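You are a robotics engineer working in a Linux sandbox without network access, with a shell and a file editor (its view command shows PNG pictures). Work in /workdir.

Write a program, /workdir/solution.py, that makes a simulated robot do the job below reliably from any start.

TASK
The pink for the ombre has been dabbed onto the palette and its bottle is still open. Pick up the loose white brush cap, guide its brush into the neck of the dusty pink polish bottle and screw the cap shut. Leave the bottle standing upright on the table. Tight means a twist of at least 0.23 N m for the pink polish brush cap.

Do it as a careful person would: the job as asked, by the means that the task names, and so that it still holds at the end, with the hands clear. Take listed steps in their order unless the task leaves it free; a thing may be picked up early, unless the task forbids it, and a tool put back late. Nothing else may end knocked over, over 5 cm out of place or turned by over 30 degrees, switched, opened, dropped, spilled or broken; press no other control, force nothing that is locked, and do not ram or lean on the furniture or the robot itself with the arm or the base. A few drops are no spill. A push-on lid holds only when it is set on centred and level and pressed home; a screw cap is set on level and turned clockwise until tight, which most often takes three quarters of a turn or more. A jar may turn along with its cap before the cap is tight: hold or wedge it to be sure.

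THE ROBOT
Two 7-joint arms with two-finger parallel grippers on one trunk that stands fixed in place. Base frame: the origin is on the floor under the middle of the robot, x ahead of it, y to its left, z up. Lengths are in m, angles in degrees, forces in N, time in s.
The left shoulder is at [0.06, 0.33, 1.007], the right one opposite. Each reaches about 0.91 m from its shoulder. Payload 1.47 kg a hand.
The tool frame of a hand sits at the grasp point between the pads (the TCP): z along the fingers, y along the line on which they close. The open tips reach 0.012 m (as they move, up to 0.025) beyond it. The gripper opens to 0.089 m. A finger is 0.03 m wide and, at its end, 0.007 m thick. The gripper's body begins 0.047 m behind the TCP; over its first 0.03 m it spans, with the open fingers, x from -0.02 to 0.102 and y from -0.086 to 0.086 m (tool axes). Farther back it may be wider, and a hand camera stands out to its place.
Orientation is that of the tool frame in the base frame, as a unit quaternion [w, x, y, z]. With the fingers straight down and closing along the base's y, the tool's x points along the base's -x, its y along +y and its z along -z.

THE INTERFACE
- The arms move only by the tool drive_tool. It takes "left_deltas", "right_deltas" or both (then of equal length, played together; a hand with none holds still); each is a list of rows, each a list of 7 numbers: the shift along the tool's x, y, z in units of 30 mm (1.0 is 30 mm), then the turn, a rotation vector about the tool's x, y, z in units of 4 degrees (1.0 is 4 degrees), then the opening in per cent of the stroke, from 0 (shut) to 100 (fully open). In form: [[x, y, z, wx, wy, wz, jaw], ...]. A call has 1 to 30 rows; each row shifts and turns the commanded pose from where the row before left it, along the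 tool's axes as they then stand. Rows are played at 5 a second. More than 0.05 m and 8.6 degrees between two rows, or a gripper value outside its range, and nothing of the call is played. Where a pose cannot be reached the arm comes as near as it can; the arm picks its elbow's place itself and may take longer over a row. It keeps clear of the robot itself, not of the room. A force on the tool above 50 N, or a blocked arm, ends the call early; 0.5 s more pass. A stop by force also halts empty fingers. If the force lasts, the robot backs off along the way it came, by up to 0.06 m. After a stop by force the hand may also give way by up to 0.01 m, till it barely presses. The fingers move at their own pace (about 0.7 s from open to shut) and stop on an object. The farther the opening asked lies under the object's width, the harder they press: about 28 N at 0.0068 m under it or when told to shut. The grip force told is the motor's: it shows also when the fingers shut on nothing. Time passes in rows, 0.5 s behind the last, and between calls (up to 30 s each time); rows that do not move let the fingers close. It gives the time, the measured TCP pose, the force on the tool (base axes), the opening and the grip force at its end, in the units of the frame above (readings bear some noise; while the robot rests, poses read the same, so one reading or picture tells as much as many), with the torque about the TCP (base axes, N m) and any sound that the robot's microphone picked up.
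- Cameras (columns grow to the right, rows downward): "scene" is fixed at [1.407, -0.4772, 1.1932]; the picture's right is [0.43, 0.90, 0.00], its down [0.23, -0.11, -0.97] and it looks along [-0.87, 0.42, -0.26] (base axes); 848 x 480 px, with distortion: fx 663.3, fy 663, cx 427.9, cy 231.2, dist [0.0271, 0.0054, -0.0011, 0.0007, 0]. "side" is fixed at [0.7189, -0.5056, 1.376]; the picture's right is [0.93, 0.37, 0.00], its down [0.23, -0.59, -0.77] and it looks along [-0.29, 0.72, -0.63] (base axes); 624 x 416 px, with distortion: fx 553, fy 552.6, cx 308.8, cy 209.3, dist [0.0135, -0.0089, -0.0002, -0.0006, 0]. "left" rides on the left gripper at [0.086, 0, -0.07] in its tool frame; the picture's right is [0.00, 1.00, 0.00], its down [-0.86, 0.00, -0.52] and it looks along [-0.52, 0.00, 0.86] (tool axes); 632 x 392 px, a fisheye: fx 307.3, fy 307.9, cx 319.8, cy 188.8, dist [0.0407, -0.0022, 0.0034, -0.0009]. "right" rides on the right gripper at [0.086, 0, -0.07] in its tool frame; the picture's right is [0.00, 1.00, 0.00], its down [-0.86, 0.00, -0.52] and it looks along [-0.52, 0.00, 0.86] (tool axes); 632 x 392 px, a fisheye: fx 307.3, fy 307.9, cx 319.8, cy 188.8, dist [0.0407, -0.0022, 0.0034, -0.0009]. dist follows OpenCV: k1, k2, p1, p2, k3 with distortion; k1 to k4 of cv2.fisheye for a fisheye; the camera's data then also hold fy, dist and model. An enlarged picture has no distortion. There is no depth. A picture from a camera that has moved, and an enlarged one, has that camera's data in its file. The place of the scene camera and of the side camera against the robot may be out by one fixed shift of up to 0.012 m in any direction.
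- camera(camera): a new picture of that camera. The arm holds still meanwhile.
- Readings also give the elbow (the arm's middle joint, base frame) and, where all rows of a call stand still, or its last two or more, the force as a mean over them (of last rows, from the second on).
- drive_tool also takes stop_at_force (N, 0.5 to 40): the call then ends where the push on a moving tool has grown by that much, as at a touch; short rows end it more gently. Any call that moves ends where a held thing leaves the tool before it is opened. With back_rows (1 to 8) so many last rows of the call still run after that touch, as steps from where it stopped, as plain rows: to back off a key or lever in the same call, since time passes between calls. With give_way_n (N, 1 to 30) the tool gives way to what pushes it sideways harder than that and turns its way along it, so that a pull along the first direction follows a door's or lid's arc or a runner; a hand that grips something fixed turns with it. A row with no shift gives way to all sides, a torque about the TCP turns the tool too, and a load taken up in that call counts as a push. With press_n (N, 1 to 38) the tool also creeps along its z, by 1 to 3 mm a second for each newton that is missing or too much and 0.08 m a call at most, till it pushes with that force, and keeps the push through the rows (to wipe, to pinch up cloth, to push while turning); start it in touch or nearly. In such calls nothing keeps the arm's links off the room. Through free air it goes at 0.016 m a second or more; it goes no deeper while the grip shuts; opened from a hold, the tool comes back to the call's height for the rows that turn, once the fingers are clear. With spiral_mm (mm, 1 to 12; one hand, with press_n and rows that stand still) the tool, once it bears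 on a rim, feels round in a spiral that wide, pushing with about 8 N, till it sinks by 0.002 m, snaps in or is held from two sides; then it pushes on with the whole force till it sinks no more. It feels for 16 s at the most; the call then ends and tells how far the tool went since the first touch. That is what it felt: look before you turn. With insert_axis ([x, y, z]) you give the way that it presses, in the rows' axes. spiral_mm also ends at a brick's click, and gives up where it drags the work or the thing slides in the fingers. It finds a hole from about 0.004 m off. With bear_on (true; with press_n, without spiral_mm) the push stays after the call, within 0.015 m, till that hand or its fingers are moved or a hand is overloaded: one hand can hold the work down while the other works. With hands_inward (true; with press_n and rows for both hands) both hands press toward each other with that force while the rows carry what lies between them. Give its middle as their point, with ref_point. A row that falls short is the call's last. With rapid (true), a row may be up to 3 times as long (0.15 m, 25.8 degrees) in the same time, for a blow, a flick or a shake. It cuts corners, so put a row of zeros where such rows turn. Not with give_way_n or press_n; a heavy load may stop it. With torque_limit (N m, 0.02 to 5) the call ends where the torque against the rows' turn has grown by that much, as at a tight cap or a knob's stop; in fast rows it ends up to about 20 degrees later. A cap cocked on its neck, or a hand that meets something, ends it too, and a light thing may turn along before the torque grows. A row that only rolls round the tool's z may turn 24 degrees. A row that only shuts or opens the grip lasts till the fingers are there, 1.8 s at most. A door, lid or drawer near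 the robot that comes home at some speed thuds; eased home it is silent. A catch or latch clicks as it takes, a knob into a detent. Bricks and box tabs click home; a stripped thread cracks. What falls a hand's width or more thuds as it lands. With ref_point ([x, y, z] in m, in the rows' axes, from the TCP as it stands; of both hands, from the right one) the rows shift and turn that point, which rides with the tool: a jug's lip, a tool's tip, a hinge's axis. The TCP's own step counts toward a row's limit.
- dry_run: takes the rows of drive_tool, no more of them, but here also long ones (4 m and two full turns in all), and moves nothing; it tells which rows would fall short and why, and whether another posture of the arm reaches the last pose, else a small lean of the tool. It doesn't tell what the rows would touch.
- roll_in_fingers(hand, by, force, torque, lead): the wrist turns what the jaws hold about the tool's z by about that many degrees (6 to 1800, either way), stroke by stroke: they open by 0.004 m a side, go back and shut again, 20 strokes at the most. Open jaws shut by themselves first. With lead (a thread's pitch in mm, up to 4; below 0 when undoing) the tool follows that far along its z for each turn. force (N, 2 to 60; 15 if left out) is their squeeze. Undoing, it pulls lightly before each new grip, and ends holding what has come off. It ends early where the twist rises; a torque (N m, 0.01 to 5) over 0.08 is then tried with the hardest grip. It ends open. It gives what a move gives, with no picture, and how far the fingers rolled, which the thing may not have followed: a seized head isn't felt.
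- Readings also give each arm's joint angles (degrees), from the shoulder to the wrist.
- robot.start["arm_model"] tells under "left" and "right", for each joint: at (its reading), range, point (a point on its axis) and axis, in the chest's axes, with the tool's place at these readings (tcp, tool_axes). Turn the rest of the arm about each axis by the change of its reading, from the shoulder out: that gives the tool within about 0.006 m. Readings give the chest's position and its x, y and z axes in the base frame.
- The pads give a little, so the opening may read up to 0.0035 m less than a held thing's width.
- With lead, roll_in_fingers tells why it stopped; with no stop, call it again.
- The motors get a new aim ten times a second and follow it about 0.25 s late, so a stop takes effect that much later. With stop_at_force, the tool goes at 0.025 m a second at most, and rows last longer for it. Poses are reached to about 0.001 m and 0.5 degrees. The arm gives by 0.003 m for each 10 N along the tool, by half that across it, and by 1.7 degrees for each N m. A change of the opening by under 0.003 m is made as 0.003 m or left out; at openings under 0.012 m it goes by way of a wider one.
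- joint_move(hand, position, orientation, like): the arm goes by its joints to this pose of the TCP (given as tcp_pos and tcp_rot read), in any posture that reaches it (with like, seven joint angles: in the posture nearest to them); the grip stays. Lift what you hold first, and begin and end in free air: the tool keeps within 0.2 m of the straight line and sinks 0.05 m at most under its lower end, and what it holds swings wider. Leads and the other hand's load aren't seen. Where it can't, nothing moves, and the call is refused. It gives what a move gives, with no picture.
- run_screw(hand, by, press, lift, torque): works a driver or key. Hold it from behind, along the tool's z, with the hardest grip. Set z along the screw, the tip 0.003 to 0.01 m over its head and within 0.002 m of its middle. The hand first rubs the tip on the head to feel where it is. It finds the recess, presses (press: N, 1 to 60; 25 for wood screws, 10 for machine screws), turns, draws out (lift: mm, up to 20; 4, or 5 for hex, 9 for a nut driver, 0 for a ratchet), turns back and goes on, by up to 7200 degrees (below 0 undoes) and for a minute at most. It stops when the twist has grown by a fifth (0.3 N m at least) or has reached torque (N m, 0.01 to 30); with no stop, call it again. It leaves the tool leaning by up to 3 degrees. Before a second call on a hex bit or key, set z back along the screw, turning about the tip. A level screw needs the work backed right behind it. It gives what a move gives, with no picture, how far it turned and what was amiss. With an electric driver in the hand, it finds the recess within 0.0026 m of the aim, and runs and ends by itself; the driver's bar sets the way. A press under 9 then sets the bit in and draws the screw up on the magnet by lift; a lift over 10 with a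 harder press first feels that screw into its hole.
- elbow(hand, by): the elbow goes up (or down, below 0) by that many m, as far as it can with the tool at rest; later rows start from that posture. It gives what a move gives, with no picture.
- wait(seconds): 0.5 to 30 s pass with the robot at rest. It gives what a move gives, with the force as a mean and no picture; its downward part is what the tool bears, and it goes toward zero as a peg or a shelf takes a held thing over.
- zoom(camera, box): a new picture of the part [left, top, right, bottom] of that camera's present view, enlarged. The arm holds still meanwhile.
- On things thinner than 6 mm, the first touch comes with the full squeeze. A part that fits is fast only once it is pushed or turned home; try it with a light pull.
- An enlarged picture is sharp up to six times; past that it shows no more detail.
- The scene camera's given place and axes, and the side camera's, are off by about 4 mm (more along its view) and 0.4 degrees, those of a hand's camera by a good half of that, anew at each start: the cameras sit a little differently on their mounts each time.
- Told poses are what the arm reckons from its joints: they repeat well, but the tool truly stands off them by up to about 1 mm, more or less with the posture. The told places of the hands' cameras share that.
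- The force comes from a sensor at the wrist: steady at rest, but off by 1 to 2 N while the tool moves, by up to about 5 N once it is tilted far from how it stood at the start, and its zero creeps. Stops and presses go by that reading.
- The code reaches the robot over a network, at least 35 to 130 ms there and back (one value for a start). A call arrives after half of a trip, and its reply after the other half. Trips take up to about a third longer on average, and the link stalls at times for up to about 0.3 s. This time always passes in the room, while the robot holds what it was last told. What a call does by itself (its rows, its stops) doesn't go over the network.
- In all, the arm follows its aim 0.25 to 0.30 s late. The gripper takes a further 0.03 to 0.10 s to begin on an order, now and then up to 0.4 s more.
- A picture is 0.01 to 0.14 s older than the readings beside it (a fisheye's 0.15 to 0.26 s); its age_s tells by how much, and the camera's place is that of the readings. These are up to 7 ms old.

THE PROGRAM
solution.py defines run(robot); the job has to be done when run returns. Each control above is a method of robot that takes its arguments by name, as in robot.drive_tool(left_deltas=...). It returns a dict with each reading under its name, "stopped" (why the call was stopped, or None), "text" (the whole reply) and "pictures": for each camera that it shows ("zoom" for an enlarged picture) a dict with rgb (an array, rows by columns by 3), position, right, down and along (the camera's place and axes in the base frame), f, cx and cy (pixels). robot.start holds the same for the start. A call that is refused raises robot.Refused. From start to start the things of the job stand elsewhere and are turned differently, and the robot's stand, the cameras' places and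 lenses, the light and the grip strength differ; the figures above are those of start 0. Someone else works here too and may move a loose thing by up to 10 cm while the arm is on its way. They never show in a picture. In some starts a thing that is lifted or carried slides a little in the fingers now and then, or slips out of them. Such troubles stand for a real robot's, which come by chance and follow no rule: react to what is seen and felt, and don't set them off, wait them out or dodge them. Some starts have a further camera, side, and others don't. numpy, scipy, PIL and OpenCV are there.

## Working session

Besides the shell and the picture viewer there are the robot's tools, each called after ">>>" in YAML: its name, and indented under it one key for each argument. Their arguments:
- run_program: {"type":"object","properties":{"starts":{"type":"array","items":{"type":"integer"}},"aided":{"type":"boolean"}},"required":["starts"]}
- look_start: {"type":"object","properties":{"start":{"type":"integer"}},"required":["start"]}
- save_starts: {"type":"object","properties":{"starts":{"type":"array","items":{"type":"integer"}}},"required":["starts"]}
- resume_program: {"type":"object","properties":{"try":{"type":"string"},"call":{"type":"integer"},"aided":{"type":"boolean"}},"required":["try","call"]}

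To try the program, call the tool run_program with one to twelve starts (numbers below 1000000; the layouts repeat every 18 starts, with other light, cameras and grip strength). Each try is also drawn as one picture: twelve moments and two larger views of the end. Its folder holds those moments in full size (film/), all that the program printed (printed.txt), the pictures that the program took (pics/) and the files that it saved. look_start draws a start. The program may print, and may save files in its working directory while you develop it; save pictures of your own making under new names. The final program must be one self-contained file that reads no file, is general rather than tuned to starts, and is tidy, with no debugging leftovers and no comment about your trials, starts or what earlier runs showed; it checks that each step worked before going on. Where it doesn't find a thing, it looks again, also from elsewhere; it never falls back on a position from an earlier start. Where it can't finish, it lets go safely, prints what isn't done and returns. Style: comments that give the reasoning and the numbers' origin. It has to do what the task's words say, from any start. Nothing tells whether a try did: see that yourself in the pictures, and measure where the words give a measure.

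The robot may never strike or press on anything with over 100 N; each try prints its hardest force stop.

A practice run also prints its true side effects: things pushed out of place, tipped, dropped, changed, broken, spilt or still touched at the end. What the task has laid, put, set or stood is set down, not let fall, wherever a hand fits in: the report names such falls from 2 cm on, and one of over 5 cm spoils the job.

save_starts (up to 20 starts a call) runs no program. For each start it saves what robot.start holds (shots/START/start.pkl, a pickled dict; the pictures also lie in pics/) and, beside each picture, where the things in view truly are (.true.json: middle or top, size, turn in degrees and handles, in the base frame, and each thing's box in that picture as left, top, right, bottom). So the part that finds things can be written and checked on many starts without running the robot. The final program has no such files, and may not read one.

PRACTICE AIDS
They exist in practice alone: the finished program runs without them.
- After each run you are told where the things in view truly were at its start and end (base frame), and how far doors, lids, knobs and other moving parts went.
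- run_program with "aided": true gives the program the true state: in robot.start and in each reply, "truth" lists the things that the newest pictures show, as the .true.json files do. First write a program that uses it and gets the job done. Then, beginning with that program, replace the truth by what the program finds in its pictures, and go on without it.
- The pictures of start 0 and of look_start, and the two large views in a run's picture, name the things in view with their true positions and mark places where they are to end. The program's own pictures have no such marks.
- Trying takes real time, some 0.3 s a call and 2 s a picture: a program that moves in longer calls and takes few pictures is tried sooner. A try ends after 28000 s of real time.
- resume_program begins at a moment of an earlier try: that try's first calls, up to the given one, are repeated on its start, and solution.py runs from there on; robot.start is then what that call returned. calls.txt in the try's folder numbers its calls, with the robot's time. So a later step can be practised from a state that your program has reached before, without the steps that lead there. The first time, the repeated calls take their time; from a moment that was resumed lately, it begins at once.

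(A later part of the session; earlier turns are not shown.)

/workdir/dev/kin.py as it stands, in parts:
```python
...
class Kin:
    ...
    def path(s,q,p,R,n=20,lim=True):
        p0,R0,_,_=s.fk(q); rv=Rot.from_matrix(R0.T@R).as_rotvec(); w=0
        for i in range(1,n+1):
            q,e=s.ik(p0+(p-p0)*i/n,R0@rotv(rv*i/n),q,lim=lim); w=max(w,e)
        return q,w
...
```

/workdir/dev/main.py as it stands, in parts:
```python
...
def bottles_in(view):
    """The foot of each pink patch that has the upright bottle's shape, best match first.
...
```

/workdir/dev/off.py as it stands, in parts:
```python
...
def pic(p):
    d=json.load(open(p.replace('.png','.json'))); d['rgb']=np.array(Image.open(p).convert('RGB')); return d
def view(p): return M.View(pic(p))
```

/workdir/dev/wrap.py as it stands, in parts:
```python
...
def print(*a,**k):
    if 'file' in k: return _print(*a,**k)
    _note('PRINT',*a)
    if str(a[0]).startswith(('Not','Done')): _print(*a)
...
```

```bash
cd /workdir; sed -n 800,1130p dev/main.py
```

```text
            grasp = Grasp(arm, arm.bearing(middle) + slant, dip, lean, sense)
            final = 90 * sense if turning else grasp.heading
            if abs(slant) <= 100 and arm.reaches(self.grasp_pose(middle, grasp.heading, dip, lean),
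                                                 *self.laying_poses(grasp, final)):
                yield grasp, final

    def lay_cap_handy(self, failures):
        """Bring an awkwardly lying cap to the laying place, brush to the left. Tells whether it was moved."""
        if flat_distance(self.cap_middle(), self.foot) < 0.075:  # no room for the fingers' links
            y = self.cap_middle()[1]  # along the table's edge, never toward it
            self.hold_bottle(np.array([self.foot[0], y + np.copysign(0.1, self.foot[1] + 0.01 - y)]))
        self.leave_bottle()
        self.park(self.left)
        self.park(self.right)
        choices = [choice for _, choice in zip(range(failures + 1), self.laying_grasps())]
        if not choices:
            raise Trouble("the brush cap lies out of reach")
        grasp, final = choices[-1]
        taken = self.grab_cap(grasp)
        if taken:
            for pose in self.laying_poses(grasp, final):
                grasp.arm.go(*pose, step=0.02, turn=6)
            self.set_down(grasp.arm)
            way = grasp.sense * level(final)
            self.cap = self.laying_place() + CAP_RADIUS * UP + self.CAP_GRIP * way, way
        self.park(grasp.arm)
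        return taken

    def set_down(self, arm):
        """Lower what a hand holds till it touches, let go and raise the hand."""
        for _ in range(2):  # the force reads a little off in motion, so the first stop may be false
            if arm.pose[0][2] > self.table + 0.032:  # at rest, any grasp has the TCP under that
                arm.feel(np.append(arm.aim[0][:2], self.table + 0.02))
        arm.open(arm.read("gripper_width") + 0.0125)
        arm.shift(0.1 * UP)

    def take_cap(self):
        """Get the cap into the right hand with its brush hanging down, and the bottle into the left."""
        right, failures = self.right, 0
        for _ in range(10):
            self.cap = self.cap or self.search_cap()
            grasp = self.hanging_grasp()
            if failures >= 2 or grasp is None:
                failures = 0 if self.lay_cap_handy(failures // 2) else failures + 1
                continue
            self.hold_bottle()
            if not self.grab_cap(grasp):
                failures += 1
                continue
            position, rotation = right.pose
            way = level(heading_of(rotation[:, 2]))
            self.brush = (self.cap_middle() + self.CAP_GRIP * way - position) @ rotation * [1, 0, 1], way @ rotation
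            right.shift(0.06 * UP, step=0.012)
            self.roll_hand(camera_up=False)
            return
        raise Trouble("the right hand did not get hold of the cap")

    def roll_hand(self, camera_up):
        """Roll the right hand by half a turn, in the sense its last joint allows, 10 cm over the table."""
        place = self.laying_place() + 0.1 * UP
        self.right.go(place, attitude(90, 45) @ turned(UP, 90))
        self.right.go(place, attitude(90, PICK_DIP if camera_up else HANG_DIP, camera_up))

    def lay_cap_back(self):
        """Lay the hanging cap on the table."""
        right = self.right
        right.go(np.append(self.laying_place()[:2], right.aim[0][2]), attitude(90, HANG_DIP, camera_up=False))
        self.roll_hand(camera_up=True)
        right.go(*self.grasp_pose(self.laying_place(), 90, PICK_DIP, above=0.07))
        self.set_down(right)
        self.cap, self.cap_hint = None, self.laying_place()

    # ---- into the bottle

    def stroke_heading(self):
        return self.right.bearing(self.foot) + STROKE_FROM

    def aim_heading(self):
        """The hand cameras' lines of sight cross at 40 degrees, so between them they see any miss."""
        return self.hold_heading(self.foot) + 140

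    def hanging_pose(self, tip, heading):
        """The right hand's pose that has the brush hang straight down with its tip at a point."""
        rotation = attitude(heading, HANG_DIP, camera_up=False)
        rotation = Rotation.align_vectors([-UP], [rotation @ self.brush[1]])[0].as_matrix() @ rotation
        return tip - rotation @ self.brush[0], rotation

    def look_at_brush(self):
        """See the brush with both hand cameras; a second, wider look allows for a slide in the fingers."""
        self.right.follow([self.right.aim])  # after a fast move the arm creeps on by half a millimetre
        position, rotation = self.right.pose
        tip, way = position + rotation @ self.brush[0], rotation @ self.brush[1]
        for wider in (0.0, 0.02):
            left_view = self.left.look_at(tip - 0.005 * way, 0.02 + wider)
            right_view = self.right.look_at((tip + self.foot + 0.052 * UP) / 2, 0.036 + wider)
            by_left, by_right = held_brush_in(left_view, tip, way), held_brush_in(right_view, tip, way)
            if by_left and by_right:
                return Look(position, rotation, left_view.position, by_left, right_view.position, by_right,
                            neck_in(right_view, self.foot))
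        return None

    def aim_brush(self, mouth_seen):
        """Measure the brush's place in the fingers; gives the mouth as the right arm reckons it, or None.

        The first look has the brush well clear of the bottle. The second, from another heading,
        shows how the cameras sit. The last has it right over the mouth, where that matters
        least, yet so high that neither camera sees pink before pink.
        """
        looks, mouth = [], mouth_seen
        for heading, beyond in ((self.aim_heading(), 0.02), (self.stroke_heading(), 0.02), (self.aim_heading(), 0)):
            tip = mouth + beyond * level(self.hold_heading(self.foot)) + 0.02 * UP
            self.right.go(*self.hanging_pose(tip, heading))
            looks.append(self.look_at_brush())
            if looks[-1] is None:
                return None
            tip, way, mouth, misfit = reckon(looks, mouth_seen, *self.brush, self.table)
            if misfit > 4:  # the cap moved between the looks, or one of them saw something else
                return None
            self.brush = tip, way
            if self.brush_askew():
                return None
        return mouth

    def brush_askew(self):
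        """The hand makes up for a lean in its fingers, but at 15 degrees its camera would near the table."""
        return -UP @ attitude(0, HANG_DIP, camera_up=False) @ self.brush[1] < np.cos(np.radians(13))

    def set_cap_on(self, mouth):
        """Lower the brush through the mouth and the cap down the neck. Tells whether it is on the thread."""
        right = self.right
        position, rotation = self.hanging_pose(mouth + 0.005 * UP, self.aim_heading())
        right.go(position, rotation, step=0.006)
        right.settle(position)

        def rim_depth():
            return position[2] - right.pose[0][2] - 0.005 - CAP_RIM

        self.on_neck = True
        if not right.feel(right.aim[0] - (0.005 + CAP_RIM - 0.003) * UP, force=3):
            right.settle(np.append(position[:2], right.pose[0][2]))
            # The thread begins 7 mm down the neck, so by 16 mm the cap has to bear on something.
            if right.feel(right.aim[0] - 0.019 * UP, step=0.001):
                touch = rim_depth()
                # The bore has half a millimetre of play, so the rim may bear on the lip: feel it in.
                right.follow([right.aim] * 3, press_n=5, spiral_mm=2.5, insert_axis=[*map(float, -UP @ right.aim[1])])
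                right.aim = right.pose
                print("rim depth", touch, rim_depth())
                if rim_depth() - min(touch, 0) > 0.0045:
                    return True
        return not self.draw_brush_out(position[2] + 0.015)

    def draw_brush_out(self, height):
        """Raise the right hand to a height. Tells whether it got there; if not, the thread holds the cap."""
        self.on_neck = self.right.feel(np.append(self.right.aim[0][:2], height), force=5)
        if self.on_neck:  # the pull has lifted the bottle a little, so stand it down again
            self.right.open(self.CAP_OPENING)
            self.left.open(self.HOLD_OPENING)
            self.left.go(*self.hold_pose(self.foot), step=0.004)
            if not self.left.shut(BOTTLE_WIDTH):
                raise Trouble("the left hand lost the bottle")
        return not self.on_neck

    def take_cap_from_neck(self):
        """Take hold of a cap that sits loose in the bottle. Tells whether it was there."""
        right = self.right
        right.open(0.05)  # it may lean
        position, rotation = self.stroke_pose(self.foot)
        right.go(position + 0.02 * UP - 0.05 * rotation[:, 2], rotation)
        right.go(position + 0.004 * UP - 0.04 * rotation[:, 2])
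        if not right.feel(position + 0.004 * UP) and right.shut(2 * CAP_RADIUS):
            position, rotation = right.pose
            self.brush = (self.foot + (RIM_HEIGHT + 0.004 - CAP_RIM) * UP - position) @ rotation, -UP @ rotation
            return True
        self.leave_cap()
        return False

    def insert_brush(self, mouth_seen):
        """With the brush hanging: aim it and set the cap on. Gives a point of the thread's axis, or None."""
        for _ in range(4):
            mouth = self.aim_brush(mouth_seen)
            if mouth is not None and self.set_cap_on(mouth):
                return mouth
            if self.brush_askew():
                break
        self.lay_cap_back()  # to take it anew
        return None

    # ---- turning

    def stroke_pose(self, axis):
        """Where a stroke begins. The cap's axis crosses the fingers' middle line 6 mm behind their
        tips and 19 mm over its rim: that puts 18 mm of it between the pads, and their low corners
        some 7 mm over the left hand's fingers."""
        rotation = attitude(self.stroke_heading(), HANG_DIP, camera_up=False)
        point = np.append(axis[:2], self.table + RIM_HEIGHT + 0.019)
        return point - rotation[:, 2] * (tip_reach(2 * CAP_RADIUS) - 0.006), rotation

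    def twist(self):
        """The clockwise twist on the bottle, with the sensor's zero error still in it."""
        return -self.left.twist_about(self.foot)

    def grip_for_stroke(self, axis):
        """Let go of the cap, swing back and grip it again. Gives the sensor's zero, read meanwhile."""
        right = self.right
        position, rotation = self.stroke_pose(axis)
        right.open(self.CAP_OPENING)
        zeros = [self.twist()]
        back = wrapped(self.stroke_heading() - heading_of(right.aim[1][:, 2]))
        right.swing(axis, back, rise=position[2] - right.aim[0][2], turn=8)
        zeros.append(self.twist())
        right.rest()
        zeros.append(self.twist())
        right.go(position, rotation, step=0.004)
        zeros.append(self.twist())
        if not right.shut(2 * CAP_RADIUS):
            raise Slipped("the cap is no longer on the bottle")
        return np.mean(zeros)

    def stroke(self, axis, at_seat):
        """One clockwise stroke. Gives its turn, its last twist and whether that ended it."""
        zero, turn, twists = self.grip_for_stroke(axis), 0, []
        while turn < STROKE_FROM - STROKE_TO:
            # At the seat the twist grows by 0.014 N m a degree, so even a long step can't overshoot.
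            step = min(3 if at_seat else 12, STROKE_FROM - STROKE_TO - turn)
            self.right.swing(axis, -step, rise=-PITCH * step / 360)
            turn += step
            twists.append(self.twist() - zero)
            print("twist", turn, round(twists[-1], 3), self.left.read("ft_force"), self.right.read("ft_force"))
            at_seat = at_seat or twists[-1] > SEAT_TWIST
            # Under a weak grip the pads slip short of the aim; a mean of six readings needs less margin.
            if twists[-1] > TWIST_AIM or sum(twists[-6:]) / 6 > TIGHT + 0.03:
                return turn, twists[-1], True
        return turn, twists[-1], False

    def screw_cap(self, axis):
        """Turn the cap till it is tight, and again from a fresh grip to be sure. Tells whether it got so."""
        limit, twist, firm_strokes = self.screwed + THREAD + 300, 0.0, 0
        while firm_strokes < 2 and self.screwed < limit:
            turn, twist, firm = self.stroke(axis, at_seat=twist > SEAT_TWIST)
            self.screwed += turn
            firm_strokes = firm_strokes + 1 if firm else 0
        print("total", self.screwed, twist, firm_strokes)
        if self.screwed < 270:  # three quarters of a turn, the least that a cap takes
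            raise Trouble("the cap jammed at the start of its thread and is not shut")
        return firm_strokes == 2

    def leave_cap(self):
        right = self.right
        right.open(0.045)
        self.on_neck = False
        right.shift(-0.05 * right.aim[1][:, 2], step=0.01)
        right.go(self.laying_place() + 0.16 * UP, attitude(90, HANG_DIP, camera_up=False))

    # ---- all of it

    def put_cap_on(self):
        """From wherever the cap is, bring it onto the thread. Gives a point of that one's axis, or None."""
        self.hold_bottle()
        if self.right.camera_down and self.find_mouth() is None and self.take_cap_from_neck():
            if not self.draw_brush_out(self.right.aim[0][2] + 0.06):
                return self.foot
            self.right.shift(0.025 * level(self.hold_heading(self.foot)))
        else:
            self.take_cap()
        mouth_seen = self.find_mouth()
        return self.insert_brush(self.foot + BOTTLE_HEIGHT * UP if mouth_seen is None else mouth_seen)

    def recover(self):
        """After the cap has slipped away: note where that was, and draw the empty hand back."""
        holder = min((self.left, self.right), key=lambda arm: arm.read("gripper_width"))
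        self.cap, self.cap_hint, self.on_neck = None, np.append(holder.pose[0][:2], self.table), False
        holder.opening = self.CAP_OPENING
        holder.shift(-0.08 * holder.aim[1][:, 2])

    def close_bottle(self):
        for _ in range(6):
            try:
                axis = self.put_cap_on()
                if axis is not None:
                    self.capped = self.screw_cap(axis)
                    self.leave_cap()
                    if self.capped:
                        return
            except Slipped:
                self.recover()
        raise Trouble("the cap could not be screwed on")

    def do(self):
        self.foot = bottle_in_any([View(picture) for picture in self.robot.start["pictures"].values()])
        self.take_bottle()
        home = self.foot
        self.close_bottle()
        self.hold_bottle(home)
        self.leave_bottle()
        if self.see_bottle(0.06) is None:
            self.foot = self.search_bottle()
            self.left.go(*self.hold_pose(self.foot, back=0.09, above=0.13))
            if self.see_bottle(0.13) is None:
                raise Trouble("the closed bottle was not seen standing on the table")

    def let_go(self):
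        """After trouble: set down whatever is held and draw the hands back, each step as far as it goes."""
        quietly = suppress(Trouble, self.robot.Refused)
        with quietly:
            if self.on_neck:
                self.leave_cap()
            elif self.right.holding and self.right.camera_down:
                self.lay_cap_back()
        for arm in (self.right, self.left):
            with quietly:
                if arm.holding:
                    self.set_down(arm)
            with quietly:
                if self.foot is not None and arm.pose[0][2] < self.foot[2] + 0.1:
                    arm.open(max(arm.opening, self.CAP_OPENING))
                    arm.shift(0.1 * UP)


def run(robot):
    job = Job(robot)
    try:
        job.do()
    except (Trouble, robot.Refused) as trouble:
        job.let_go()
        print("Not done:", trouble)
    else:
        print("Done: the cap is tight and the bottle stands upright.")
```

```bash
cd /workdir; cat dev/wrap.py dev/h.py dev/off.py dev/mk.sh; cut -c1-260 runs/035_start111/dev.log | head -120; ls runs/035_start111 runs/035_start111/pics
```

```text
# ======== dev logging only
import functools, sys
np.set_printoptions(suppress=True,precision=4,linewidth=200)
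_T={}; _log=[]
def _note(*a):
    with open('dev.log','a') as f: print(*a,file=f)
_print=print
def print(*a,**k):
    if 'file' in k: return _print(*a,**k)
    _note('PRINT',*a)
    if str(a[0]).startswith(('Not','Done')): _print(*a)
def _truth():
    return ' '.join(f"{k.split()[-1]}={_T[k]['centre']} yaw {_T[k].get('yaw')} tilt {_T[k].get('tilt')}" for k in ('pink polish bottle','pink polish brush cap') if k in _T)
class _R:
    def __init__(s,r): s.r=r; s.start=r.start; s.Refused=r.Refused; s.n=0; s.see(r.start)
    def see(s,d):
        for t in d.get('truth',[]) or []: _T[t['name']]=t
    def __getattr__(s,k):
        def f(**kw):
            d=getattr(s.r,k)(**kw); s.n+=(k!='dry_run'); s.see(d)
            if k=='drive_tool':
                h='left' if 'left_deltas' in kw else 'right'
                extra=[l for l in d['text'].split('\n') if not l.startswith(('left','right','chest','t:'))]
                _note(f"  #{s.n} t={d['t']} {h} n={len(kw[h+'_deltas'])} p={d[h+'_tcp_pos']} F={d[h+'_ft_force']} w={d[h+'_gripper_width']} g={d[h+'_grasp_force']} q={np.round(d[h+'_joint angles']).astype(int)}",*extra)
            elif k in('zoom','camera'): _note(f"  #{s.n} {k} {kw.get('camera')} {_truth()}")
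            else: _note(f"  #{s.n} {k} {d['text'][:200]!r}")
            return d
        return f
def _w(name):
    g=globals()[name]
    @functools.wraps(g)
    def f(*a,**k):
        r=g(*a,**k); _note(name,'->',r)
        if name=='reckon':
            import pickle; _log.append(([tuple(l) for l in a[0]],*a[1:])); pickle.dump(_log,open('looks.pkl','wb'))
        return r
    globals()[name]=f
for _n in ('bottle_in_any','mouth_in','neck_in','lying_cap_in','held_brush_in','reckon'): _w(_n)
def _wm(name):
    g=getattr(Job,name)
    def f(s,*a,**k):
        _note('>',name,*[(x.arm.side,*x[1:]) if isinstance(x,Grasp) else getattr(x,'side',x) for x in a])
        try: r=g(s,*a,**k)
        except Trouble as e: _note('<',name,'TROUBLE',e); raise
        _note('<',name,'' if name=='look_at_brush' else r,'foot',s.foot); return r
    setattr(Job,name,f)
for _n,_v in list(vars(Job).items()):
    if callable(_v) and not isinstance(_v,staticmethod) and not _n.startswith('_') and not _n.endswith('_pose') and _n not in ('hold_heading','stroke_heading','aim_heading','twist','brush_askew','cap_middle','laying_place','laying_poses','work_place','foot_in_hand','twists','lookouts','laying_grasps'): _wm(_n)
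_run=run
def run(robot): _run(_R(robot))

def resumed(robot,foot,left=True,right=True):
    r=_R(robot)
    robot.start["pictures"]={k:robot.camera(camera=k)["pictures"][k] for k in ("left","right")}
    job=Job(r); job.foot=np.array(foot); job.table=foot[2]
    for arm,h in ((job.left,left),(job.right,right)):
        if h: arm.opening=0.0; arm.holding=True
    def look(n):
        job.left.look_at(job.foot+0.05*UP,0.05); _print(n,_truth(),job.right.pose[0],job.right.read("ft_force"),job.left.pose[0],job.left.read("ft_force"))
    return job,look
import sys,json,glob,numpy as np
sys.path.insert(0,'/workdir/dev')
from PIL import Image
import main as M
np.set_printoptions(suppress=True,precision=4,linewidth=200)
def pic(p):
    d=json.load(open(p.replace('.png','.json'))); d['rgb']=np.array(Image.open(p).convert('RGB')); return d
def view(p): return M.View(pic(p))
cd /workdir; cat dev/main.py dev/wrap.py > solution.py; python3 -m py_compile solution.py
> do
bottle_in_any -> [0.6921 0.079  0.7614]
> take_bottle
> park right
  #1 t=3.8 right n=15 p=[0.5602, -0.3193, 0.9702] F=[-0.7, -1.1, 4.1] w=0.0365 g=0.0 q=[ 103  -35 -109  108   18   68 -105]
< park None foot [0.6921 0.079  0.7614]
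  #2 t=8.4 left n=20 p=[0.6283, 0.1595, 0.9176] F=[-0.3, -0.4, 0.2] w=0.0602 g=0.1 q=[  27   15  -22  125  110   47 -135]
> see_bottle 0.13
  #3 zoom left 
< see_bottle [0.7039 0.0652 0.7434] foot [0.6921 0.079  0.7614]
  #4 t=10.2 left n=5 p=[0.6842, 0.0906, 0.8348] F=[-0.3, -0.5, 0.5] w=0.0602 g=0.1 q=[  30   36  -20  109  122   48 -138]
> see_bottle 0.045
  #5 zoom left 
< see_bottle [0.7011 0.0686 0.7464] foot [0.7039 0.0652 0.7434]
> straddle [0.7011 0.0686 0.7464] 0.0
  #6 t=11.1 left n=1 p=[0.6939, 0.0791, 0.8324] F=[-0.5, -0.7, 0.5] w=0.0602 g=0.0 q=[  31   38  -19  106  122   47 -138]
  #7 t=14.8 left n=22 p=[0.694, 0.0793, 0.7839] F=[-0.2, -0.1, 1.1] w=0.0602 g=0.4 q=[  29   44  -18  104  127   49 -142] stopped in row 15 (left hand): the force on the tool changed by as much as was asked; the commanded pose now lies on the row's line, as fa
< straddle False foot [0.7039 0.0652 0.7434]
  #8 t=16.0 left n=3 p=[0.6934, 0.0793, 0.8531] F=[-0.4, -0.3, 0.2] w=0.0602 g=0.1 q=[  31   35  -19  107  120   45 -136]
  #9 t=17.4 left n=4 p=[0.6413, 0.1452, 0.8999] F=[-0.3, -0.5, 1.1] w=0.0602 g=0.1 q=[  28   20  -22  122  112   48 -136]
> see_bottle 0.13
  #10 zoom left 
< see_bottle [0.7048 0.0651 0.7445] foot [0.7039 0.0652 0.7434]
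  #11 t=19.0 left n=4 p=[0.6854, 0.0898, 0.8358] F=[-0.2, -0.3, 0.6] w=0.0602 g=0.1 q=[  29   36  -18  108  121   48 -138]
> see_bottle 0.045
  #12 zoom left 
< see_bottle [0.7016 0.0693 0.7458] foot [0.7048 0.0651 0.7445]
> straddle [0.7016 0.0693 0.7458] 0.05
  #13 t=20.2 left n=2 p=[0.6635, 0.1186, 0.8326] F=[-0.3, -0.5, 0.2] w=0.0602 g=0.0 q=[  28   32  -19  115  121   50 -141]
  #14 t=23.8 left n=22 p=[0.6634, 0.1185, 0.7836] F=[-0.4, 0.0, 1.3] w=0.0602 g=0.3 q=[  26   40  -18  113  125   53 -146] stopped in row 15 (left hand): the force on the tool changed by as much as was asked; the commanded pose now lies on the row's line, as f
< straddle False foot [0.7048 0.0651 0.7445]
  #15 t=25.0 left n=3 p=[0.663, 0.1181, 0.8534] F=[0.1, -0.5, 0.0] w=0.0602 g=0.2 q=[  28   30  -19  116  118   48 -139]
  #16 t=26.2 left n=3 p=[0.6417, 0.1456, 0.9004] F=[-0.1, -0.5, 0.4] w=0.0602 g=0.1 q=[  27   20  -21  122  112   48 -136]
> see_bottle 0.13
  #17 zoom left 
< see_bottle [0.7027 0.0667 0.7473] foot [0.7048 0.0651 0.7445]
  #18 t=27.8 left n=4 p=[0.683, 0.0922, 0.8388] F=[-0.2, -0.3, 0.6] w=0.0602 g=0.1 q=[  28   35  -17  109  121   47 -139]
> see_bottle 0.045
  #19 zoom left 
< see_bottle [0.7014 0.0688 0.7467] foot [0.7027 0.0667 0.7473]
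> straddle [0.7014 0.0688 0.7467] 0.0
  #20 t=28.8 left n=1 p=[0.6939, 0.0778, 0.833] F=[0.0, -0.3, 0.7] w=0.0602 g=0.0 q=[  28   38  -17  106  122   46 -138]
  #21 t=32.4 left n=22 p=[0.6943, 0.0785, 0.7838] F=[-0.2, 0.0, 1.0] w=0.0602 g=0.1 q=[  27   44  -16  104  126   48 -143] stopped in row 15 (left hand): the force on the tool changed by as much as was asked; the commanded pose now lies on the row's line, as f
< straddle False foot [0.7027 0.0667 0.7473]
  #22 t=33.8 left n=3 p=[0.6934, 0.0784, 0.8533] F=[-0.5, -0.1, 0.5] w=0.0602 g=0.0 q=[  28   35  -16  106  119   44 -136]
  #23 t=35.4 left n=5 p=[0.6389, 0.147, 0.9033] F=[-0.5, -0.3, 0.2] w=0.0602 g=0.1 q=[  26   19  -20  122  111   47 -136]
> see_bottle 0.13
  #24 zoom left 
< see_bottle [0.7049 0.0639 0.7404] foot [0.7027 0.0667 0.7473]
  #25 t=37.3 left n=5 p=[0.685, 0.0891, 0.8314] F=[-0.6, -0.4, 0.9] w=0.0602 g=0.1 q=[  27   36  -16  108  121   47 -140]
> see_bottle 0.045
  #26 zoom left 
< see_bottle [0.7012 0.0691 0.7467] foot [0.7049 0.0639 0.7404]
> straddle [0.7012 0.0691 0.7467] 0.05
  #27 t=38.5 left n=2 p=[0.6629, 0.1182, 0.8337] F=[-0.4, -0.8, 0.5] w=0.0602 g=0.0 q=[  26   32  -17  115  120   49 -142]
  #28 t=42.1 left n=22 p=[0.6626, 0.1188, 0.7837] F=[-0.3, -0.1, 1.3] w=0.0602 g=0.1 q=[  24   39  -16  113  124   52 -147] stopped in row 15 (left hand): the force on the tool changed by as much as was asked; the commanded pose now lies on the row's line, as 
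< straddle False foot [0.7049 0.0639 0.7404]
  #29 t=43.4 left n=3 p=[0.6623, 0.1179, 0.8525] F=[-0.1, -0.5, 0.4] w=0.0602 g=0.1 q=[  26   29  -17  116  118   48 -140]
  #30 t=44.6 left n=3 p=[0.6414, 0.1447, 0.8959] F=[-0.6, -0.5, 0.5] w=0.0602 g=0.0 q=[  25   20  -18  122  112   47 -136]
> see_bottle 0.13
  #31 zoom left 
< see_bottle [0.7044 0.0644 0.7441] foot [0.7049 0.0639 0.7404]
  #32 t=46.1 left n=4 p=[0.6847, 0.0892, 0.8356] F=[-0.3, -0.6, 0.7] w=0.0602 g=0.0 q=[  26   36  -15  108  120   46 -139]
> see_bottle 0.045
  #33 zoom left 
< see_bottle [0.7008 0.069  0.7462] foot [0.7044 0.0644 0.7441]
> straddle [0.7008 0.069  0.7462] 0.0
  #34 t=47.1 left n=1 p=[0.6931, 0.0781, 0.8321] F=[-0.6, -0.5, 0.8] w=0.0602 g=0.0 q=[  27   37  -14  106  121   45 -139]
  #35 t=50.8 left n=22 p=[0.6937, 0.0783, 0.7836] F=[-0.4, -0.2, 1.0] w=0.0602 g=0.1 q=[  26   44  -14  103  125   48 -144] stopped in row 15 (left hand): the force on the tool changed by as much as was asked; the commanded pose now lies on the row's line, as 
< straddle False foot [0.7044 0.0644 0.7441]
  #36 t=52.0 left n=3 p=[0.6932, 0.0789, 0.8529] F=[-0.4, -0.7, 0.2] w=0.0602 g=0.2 q=[  27   35  -14  106  119   44 -137]
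  #37 t=53.6 left n=4 p=[0.6414, 0.1448, 0.9005] F=[-0.1, -0.8, 0.4] w=0.0602 g=0.0 q=[  24   19  -17  122  111   46 -135]
> see_bottle 0.13
  #38 zoom left 
< see_bottle [0.7039 0.065  0.7425] foot [0.7044 0.0644 0.7441]
  #39 t=55.3 left n=4 p=[0.6835, 0.0902, 0.8341] F=[-0.6, -0.6, 0.4] w=0.0602 g=0.0 q=[  25   35  -14  109  120   45 -139]
> see_bottle 0.045
  #40 zoom left 
< see_bottle [0.7015 0.069  0.7471] foot [0.7039 0.065  0.7425]
> straddle [0.7015 0.069  0.7471] 0.05
  #41 t=56.5 left n=2 p=[0.6626, 0.1177, 0.8345] F=[-0.4, -0.4, 0.2] w=0.0602 g=0.0 q=[  24   32  -15  115  120   48 -142]
  #42 t=60.2 left n=22 p=[0.6631, 0.1181, 0.7839] F=[-0.5, -0.6, 0.8] w=0.0602 g=0.0 q=[  23   39  -14  113  124   51 -148] stopped in row 16 (left hand): the force on the tool changed by as much as was asked; the commanded pose now lies on the row's line, as 
< straddle False foot [0.7039 0.065  0.7425]
  #43 t=61.6 left n=3 p=[0.6621, 0.1178, 0.8534] F=[-0.5, -0.5, 0.7] w=0.0602 g=0.0 q=[  24   29  -15  116  118   47 -140]
  #44 t=62.8 left n=3 p=[0.6406, 0.1461, 0.8984] F=[-0.8, -0.4, 0.9] w=0.0602 g=0.1 q=[  23   19  -16  122  112   46 -136]
> see_bottle 0.13
  #45 zoom left 
< see_bottle [0.7044 0.0646 0.7433] foot [0.7039 0.065  0.7425]
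  #46 t=64.4 left n=4 p=[0.6847, 0.0899, 0.8349] F=[-0.2, -0.1, 0.6] w=0.0602 g=0.0 q=[  25   35  -13  108  120   45 -140]
> see_bottle 0.045
  #47 zoom left 
< see_bottle [0.7014 0.0693 0.7466] foot [0.7044 0.0646 0.7433]
> straddle [0.7014 0.0693 0.7466] 0.0
  #48 t=65.3 left n=1 p=[0.6936, 0.0795, 0.8324] F=[-0.3, -0.3, 0.3] w=0.0602 g=0.0 q=[  25   37  -13  106  120   44 -139]
  #49 t=68.9 left n=22 p=[0.6935, 0.0797, 0.7837] F=[-0.3, -0.3, 0.7] w=0.0602 g=0.3 q=[  24   44  -12  103  125   47 -144] stopped in row 15 (left hand): the force on the tool changed by as much as was asked; the commanded pose now lies on the row's line, as 
< straddle False foot [0.7044 0.0646 0.7433]
  #50 t=70.1 left n=3 p=[0.6922, 0.0798, 0.8535] F=[-0.5, -0.6, 0.4] w=0.0602 g=0.1 q=[  25   34  -13  106  118   43 -137]
  #51 t=72.2 left n=4 p=[0.6424, 0.1451, 0.8998] F=[-0.5, -0.2, 0.4] w=0.0602 g=0.1 q=[  22   19  -15  122  111   47 -137]
> see_bottle 0.13
  #52 zoom left 
< see_bottle [0.7038 0.0652 0.744 ] foot [0.7044 0.0646 0.7433]
  #53 t=74.6 left n=4 p=[0.6835, 0.091, 0.8362] F=[-0.7, -0.3, 0.4] w=0.0602 g=0.0 q=[  24   35  -12  109  120   46 -141]
> see_bottle 0.045
  #54 zoom left 
< see_bottle [0.7017 0.0688 0.7474] foot [0.7038 0.0652 0.744 ]
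> straddle [0.7017 0.0688 0.7474] 0.05
  #55 t=75.9 left n=2 p=[0.6625, 0.1175, 0.8341] F=[-0.4, -0.5, 0.5] w=0.0602 g=0.0 q=[  22   32  -13  115  120   48 -143]
  #56 t=79.7 left n=22 p=[0.6634, 0.1183, 0.7835] F=[-0.3, -0.1, 0.9] w=0.0602 g=0.1 q=[  21   39  -12  112  124   51 -148] stopped in row 16 (left hand): the force on the tool changed by as much as was asked; the commanded pose now lies on the row's line, as 
< straddle False foot [0.7038 0.0652 0.744 ]
  #57 t=80.9 left n=3 p=[0.6631, 0.1179, 0.8528] F=[-0.5, -0.6, 0.4] w=0.0602 g=0.1 q=[  22   29  -13  115  118   47 -141]
< take_bottle TROUBLE the left hand did not get hold of the bottle
< do TROUBLE the left hand did not get hold of the bottle
> let_go
< let_go None foot [0.7038 0.0652 0.744 ]
PRINT Not done: the left hand did not get hold of the bottle
runs/035_start111:
calls.txt
dev.log
film
film.png
pics
printed.txt
solution.py

runs/035_start111/pics:
000_left.json
000_left.png
000_right.json
000_right.png
000_scene.json
000_scene.png
000_side.json
000_side.png
004_zoom.json
004_zoom.png
006_zoom.json
006_zoom.png
012_zoom.json
012_zoom.png
014_zoom.json
014_zoom.png
021_zoom.json
021_zoom.png
023_zoom.json
023_zoom.png
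029_zoom.json
029_zoom.png
031_zoom.json
031_zoom.png
038_zoom.json
038_zoom.png
040_zoom.json
040_zoom.png
046_zoom.json
046_zoom.png
048_zoom.json
048_zoom.png
055_zoom.json
055_zoom.png
057_zoom.json
057_zoom.png
063_zoom.json
063_zoom.png
066_zoom.json
066_zoom.png
```

```bash
cd /workdir; cat > /tmp/v.py <<'E'
import sys; sys.path.insert(0,'/workdir/dev')
from off import *
import cv2
out=[]
for n in ('004','006'):
    p=f'runs/035_start111/pics/{n}_zoom.png'
    v=view(p); rgb=pic(p)['rgb']
    print(M.bottles_in(v), v.position)
    m=((v.redness>0.07)&(v.blueness>-0.01))
    a=rgb.copy(); cs=cv2.findContours(m.astype(np.uint8),cv2.RETR_LIST,cv2.CHAIN_APPROX_NONE)[0]
    cv2.drawContours(a,cs,-1,(0,255,0),1)
    out+= [cv2.resize(rgb,(500,500)),cv2.resize(a,(500,500))]
    print(np.percentile(v.redness[m],[10,50,90]),np.percentile(v.blueness[m],[10,50,90]))
Image.fromarray(np.vstack([np.hstack(out[:2]),np.hstack(out[2:])])).save('/tmp/a.png')
E
python3 /tmp/v.py; cut -c1-230 runs/035_start104/dev.log | tail -75
```

```text
[array([0.7039, 0.0652, 0.7434])] [0.6128 0.181  1.0232]
[0.0801 0.1349 0.1696] [0.0072 0.0238 0.044 ]
[array([0.7011, 0.0686, 0.7464])] [0.6687 0.1121 0.9399]
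[0.0895 0.1476 0.1752] [0.0101 0.0267 0.0356]
  #35 zoom right 
lying_cap_in -> (array([ 0.804 , -0.0037,  0.7705]), array([-0.1207,  0.9927, -0.    ]))
< search_cap (array([ 0.804 , -0.0037,  0.7705]), array([-0.1207,  0.9927, -0.    ])) foot [0.6314 0.0388 0.7587]
> hanging_grasp
  #35 dry_run 'right hand would fall short: row 1, 2 (row 1: the arm is stretched; short by 0.071 m and 1.0 degrees; no clear posture reaches the last pose from here; it does with the tool turned by [2.0, -19.0, -23'
< hanging_grasp None foot [0.6314 0.0388 0.7587]
> lay_cap_handy 0
> leave_bottle
  #36 t=48.7 left n=1 p=[0.6247, 0.049, 0.7851] F=[0.3, 0.1, -0.2] w=0.0601 g=0.1 q=[  34   38  -18  116  128   52 -148]
  #37 t=49.5 left n=1 p=[0.6247, 0.049, 0.7851] F=[0.3, 0.2, -0.1] w=0.0601 g=0.1 q=[  34   38  -18  116  128   52 -148]
  #38 t=51.3 left n=6 p=[0.5975, 0.0909, 0.8059] F=[0.2, 0.1, -0.6] w=0.0601 g=0.0 q=[  32   30  -20  125  124   54 -149]
  #39 t=53.7 left n=8 p=[0.5378, 0.1831, 0.9457] F=[0.3, 0.0, -0.5] w=0.0601 g=0.0 q=[  28   -3  -27  142   97   48 -134]
< leave_bottle None foot [0.6314 0.0388 0.7587]
> park left
  #40 t=55.6 left n=6 p=[0.56, 0.3202, 0.9699] F=[0.2, 0.1, -0.3] w=0.036 g=0.0 q=[  18    0  -34  128   62   57 -114]
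< park None foot [0.6314 0.0388 0.7587]
> park right
  #41 t=56.4 right n=1 p=[0.56, -0.3192, 0.9693] F=[0.9, 1.3, -0.8] w=0.036 g=0.2 q=[  26   24  -53  104   61   96 -133]
< park None foot [0.6314 0.0388 0.7587]
  #41 dry_run 'right hand would fall short: row 1, 2, 3 (row 1: the arm is stretched; short by 0.085 m and 11.0 degrees; another posture of the arm reaches the last pose)'
  #41 dry_run 'left hand would fall short: row 1, 2, 3, 4 (row 1: the arm is stretched; short by 0.111 m and 13.0 degrees; no clear posture reaches the last pose from here; it does with the tool turned by [-11.0, -1'
  #41 dry_run 'right hand would fall short: row 1, 2, 3 (row 1: the arm is stretched; short by 0.075 m and 5.0 degrees; another posture of the arm reaches the last pose)'
  #41 dry_run 'left hand would fall short: row 1, 2, 3 (row 1: the arm is stretched; short by 0.079 m and 6.0 degrees; another posture of the arm reaches the last pose)'
  #41 dry_run 'right hand would fall short: row 1, 2, 3 (row 1: the arm is stretched; short by 0.072 m and 3.0 degrees; another posture of the arm reaches the last pose)'
  #41 dry_run 'left hand would fall short: row 1, 2, 3 (row 1: the arm is stretched; short by 0.058 m and 4.0 degrees; another posture of the arm reaches the last pose)'
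  #41 dry_run 'right hand would fall short: row 1, 2, 3 (row 1: the arm is stretched; short by 0.085 m and 11.0 degrees; another posture of the arm reaches the last pose)'
  #41 dry_run 'left hand would fall short: row 1, 2, 3, 4 (row 1: the arm is stretched; short by 0.111 m and 13.0 degrees; no clear posture reaches the last pose from here; it does with the tool turned by [-9.0, -12'
  #41 dry_run 'right hand would fall short: row 1, 2, 3 (row 1: the arm is stretched; short by 0.075 m and 5.0 degrees; another posture of the arm reaches the last pose)'
  #41 dry_run 'left hand would fall short: row 1, 2, 3 (row 1: the arm is stretched; short by 0.079 m and 6.0 degrees; another posture of the arm reaches the last pose)'
  #41 dry_run 'right hand would fall short: row 1, 2, 3 (row 1: the arm is stretched; short by 0.072 m and 3.0 degrees; another posture of the arm reaches the last pose)'
  #41 dry_run 'left hand would fall short: row 1, 2, 3 (row 1: the arm is stretched; short by 0.058 m and 4.0 degrees; another posture of the arm reaches the last pose)'
  #41 dry_run 'right hand would fall short: row 1, 2, 3 (row 1: the arm is stretched; short by 0.142 m and 19.0 degrees; another posture of the arm reaches the last pose)'
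  #41 dry_run 'left hand would fall short: row 1, 2, 3, 4 (row 1: the arm is stretched; short by 0.069 m and 7.0 degrees; no clear posture reaches the last pose from here; it does with the tool turned by [-11.0, -11'
  #41 dry_run 'right hand would fall short: row 1, 2, 3 (row 1: the arm is stretched; short by 0.133 m and 12.0 degrees; another posture of the arm reaches the last pose)'
  #41 dry_run 'left hand would fall short: row 1, 2, 3 (row 1: the arm is stretched; short by 0.031 m and 2.0 degrees; another posture of the arm reaches the last pose)'
  #41 dry_run 'right hand would fall short: row 1, 2, 3 (row 1: the arm is stretched; short by 0.127 m and 7.0 degrees; another posture of the arm reaches the last pose)'
  #41 dry_run 'left hand would fall short: row 1, 2 (row 1: the arm is stretched; short by 0.011 m and 1.0 degrees; another posture of the arm reaches the last pose)'
  #41 dry_run 'right hand would fall short: row 1, 2, 3 (row 1: the arm is stretched; short by 0.142 m and 19.0 degrees; another posture of the arm reaches the last pose)'
  #41 dry_run 'left hand would fall short: row 1, 2, 3, 4 (row 1: the arm is stretched; short by 0.069 m and 7.0 degrees; no clear posture reaches the last pose from here; it does with the tool turned by [-9.0, -12.'
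  #41 dry_run 'right hand would fall short: row 1, 2, 3 (row 1: the arm is stretched; short by 0.133 m and 12.0 degrees; another posture of the arm reaches the last pose)'
  #41 dry_run 'left hand would fall short: row 1, 2, 3 (row 1: the arm is stretched; short by 0.031 m and 2.0 degrees; another posture of the arm reaches the last pose)'
  #41 dry_run 'right hand would fall short: row 1, 2, 3 (row 1: the arm is stretched; short by 0.127 m and 7.0 degrees; another posture of the arm reaches the last pose)'
  #41 dry_run 'left hand would fall short: row 1, 2 (row 1: the arm is stretched; short by 0.011 m and 1.0 degrees; another posture of the arm reaches the last pose)'
  #41 dry_run 'right hand would fall short: row 1, 2 (row 1: the arm is stretched; short by 0.016 m and 2.0 degrees; another posture of the arm reaches the last pose)'
  #41 dry_run 'left hand would fall short: row 1, 2, 3, 4 (row 1: the arm is stretched; short by 0.154 m and 19.0 degrees; no clear posture reaches the last pose from here; it does with the tool turned by [-11.0, -1'
  #41 dry_run 'every row is in reach'
> grab_cap ('right', np.float64(96.93180980711537), 70, -14, 1)
  #42 t=62.1 right n=15 p=[0.7996, -0.066, 0.8852] F=[0.0, 0.4, -0.9] w=0.036 g=0.0 q=[ 21  76 -42  21  62  76 -95]
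  #43 t=62.9 right n=1 p=[0.7998, -0.0666, 0.8855] F=[0.4, 0.2, -0.5] w=0.036 g=0.0 q=[ 21  76 -42  21  62  76 -95]
  #44 zoom right 
lying_cap_in -> (array([ 0.8019, -0.0041,  0.7705]), array([-0.1682,  0.9858,  0.    ]))
  #45 t=64.4 right n=3 p=[0.8004, -0.0665, 0.8354] F=[0.4, -0.5, -0.9] w=0.036 g=0.0 q=[  22   78  -38   24   60   71 -100]
  #46 t=65.2 right n=1 p=[0.8005, -0.0664, 0.8357] F=[0.7, -0.1, -0.8] w=0.036 g=0.1 q=[  22   78  -38   24   60   71 -100]
  #47 zoom right 
lying_cap_in -> (array([ 0.8025, -0.0034,  0.7705]), array([-0.1653,  0.9862,  0.    ]))
  #48 t=66.3 right n=1 p=[0.8009, -0.0672, 0.8248] F=[0.6, 0.1, -1.0] w=0.036 g=0.1 q=[  22   78  -37   25   59   70 -100]
  #49 t=67.2 right n=1 p=[0.8008, -0.0663, 0.8255] F=[0.6, 0.5, -0.8] w=0.036 g=0.0 q=[  22   78  -37   25   59   70 -100]
  #50 t=69.4 right n=8 p=[0.8003, -0.0654, 0.7963] F=[0.3, 0.1, -0.3] w=0.036 g=0.1 q=[  22   80  -35   26   58   67 -101]
  #51 t=70.2 right n=1 p=[0.8004, -0.0656, 0.7964] F=[0.5, 0.3, -0.4] w=0.036 g=0.0 q=[  22   80  -35   26   58   67 -101]
  #52 t=71.0 right n=1 p=[0.8004, -0.0656, 0.7964] F=[0.4, 0.1, -0.5] w=0.036 g=0.0 q=[  22   80  -35   26   58   67 -101]
  #53 t=72.9 right n=4 p=[0.7979, -0.0648, 0.8837] F=[0.2, 0.2, -0.6] w=0.036 g=0.0 q=[ 19  72 -20  25  41  71 -96]
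  #54 t=73.7 right n=1 p=[0.7978, -0.0647, 0.8837] F=[0.1, 0.0, -0.7] w=0.036 g=0.1 q=[ 18  73 -20  24  41  72 -96]
< grab_cap False foot [0.6314 0.0388 0.7587]
> park right
  #55 t=77.4 right n=15 p=[0.5576, -0.3205, 0.952] F=[0.7, 1.5, -1.1] w=0.036 g=0.1 q=[   2   18  -24  107   53   86 -132]
  #56 t=78.2 right n=1 p=[0.5579, -0.3209, 0.9521] F=[1.1, 1.2, -1.0] w=0.036 g=0.1 q=[   2   18  -24  106   53   86 -132]
< park TROUBLE the right hand did not get to [ 0.56 -0.32  0.97] (None)
< lay_cap_handy TROUBLE the right hand did not get to [ 0.56 -0.32  0.97] (None)
< take_cap TROUBLE the right hand did not get to [ 0.56 -0.32  0.97] (None)
< put_cap_on TROUBLE the right hand did not get to [ 0.56 -0.32  0.97] (None)
< close_bottle TROUBLE the right hand did not get to [ 0.56 -0.32  0.97] (None)
< do TROUBLE the right hand did not get to [ 0.56 -0.32  0.97] (None)
> let_go
< let_go None foot [0.6314 0.0388 0.7587]
PRINT Not done: the right hand did not get to [ 0.56 -0.32  0.97] (None)
```

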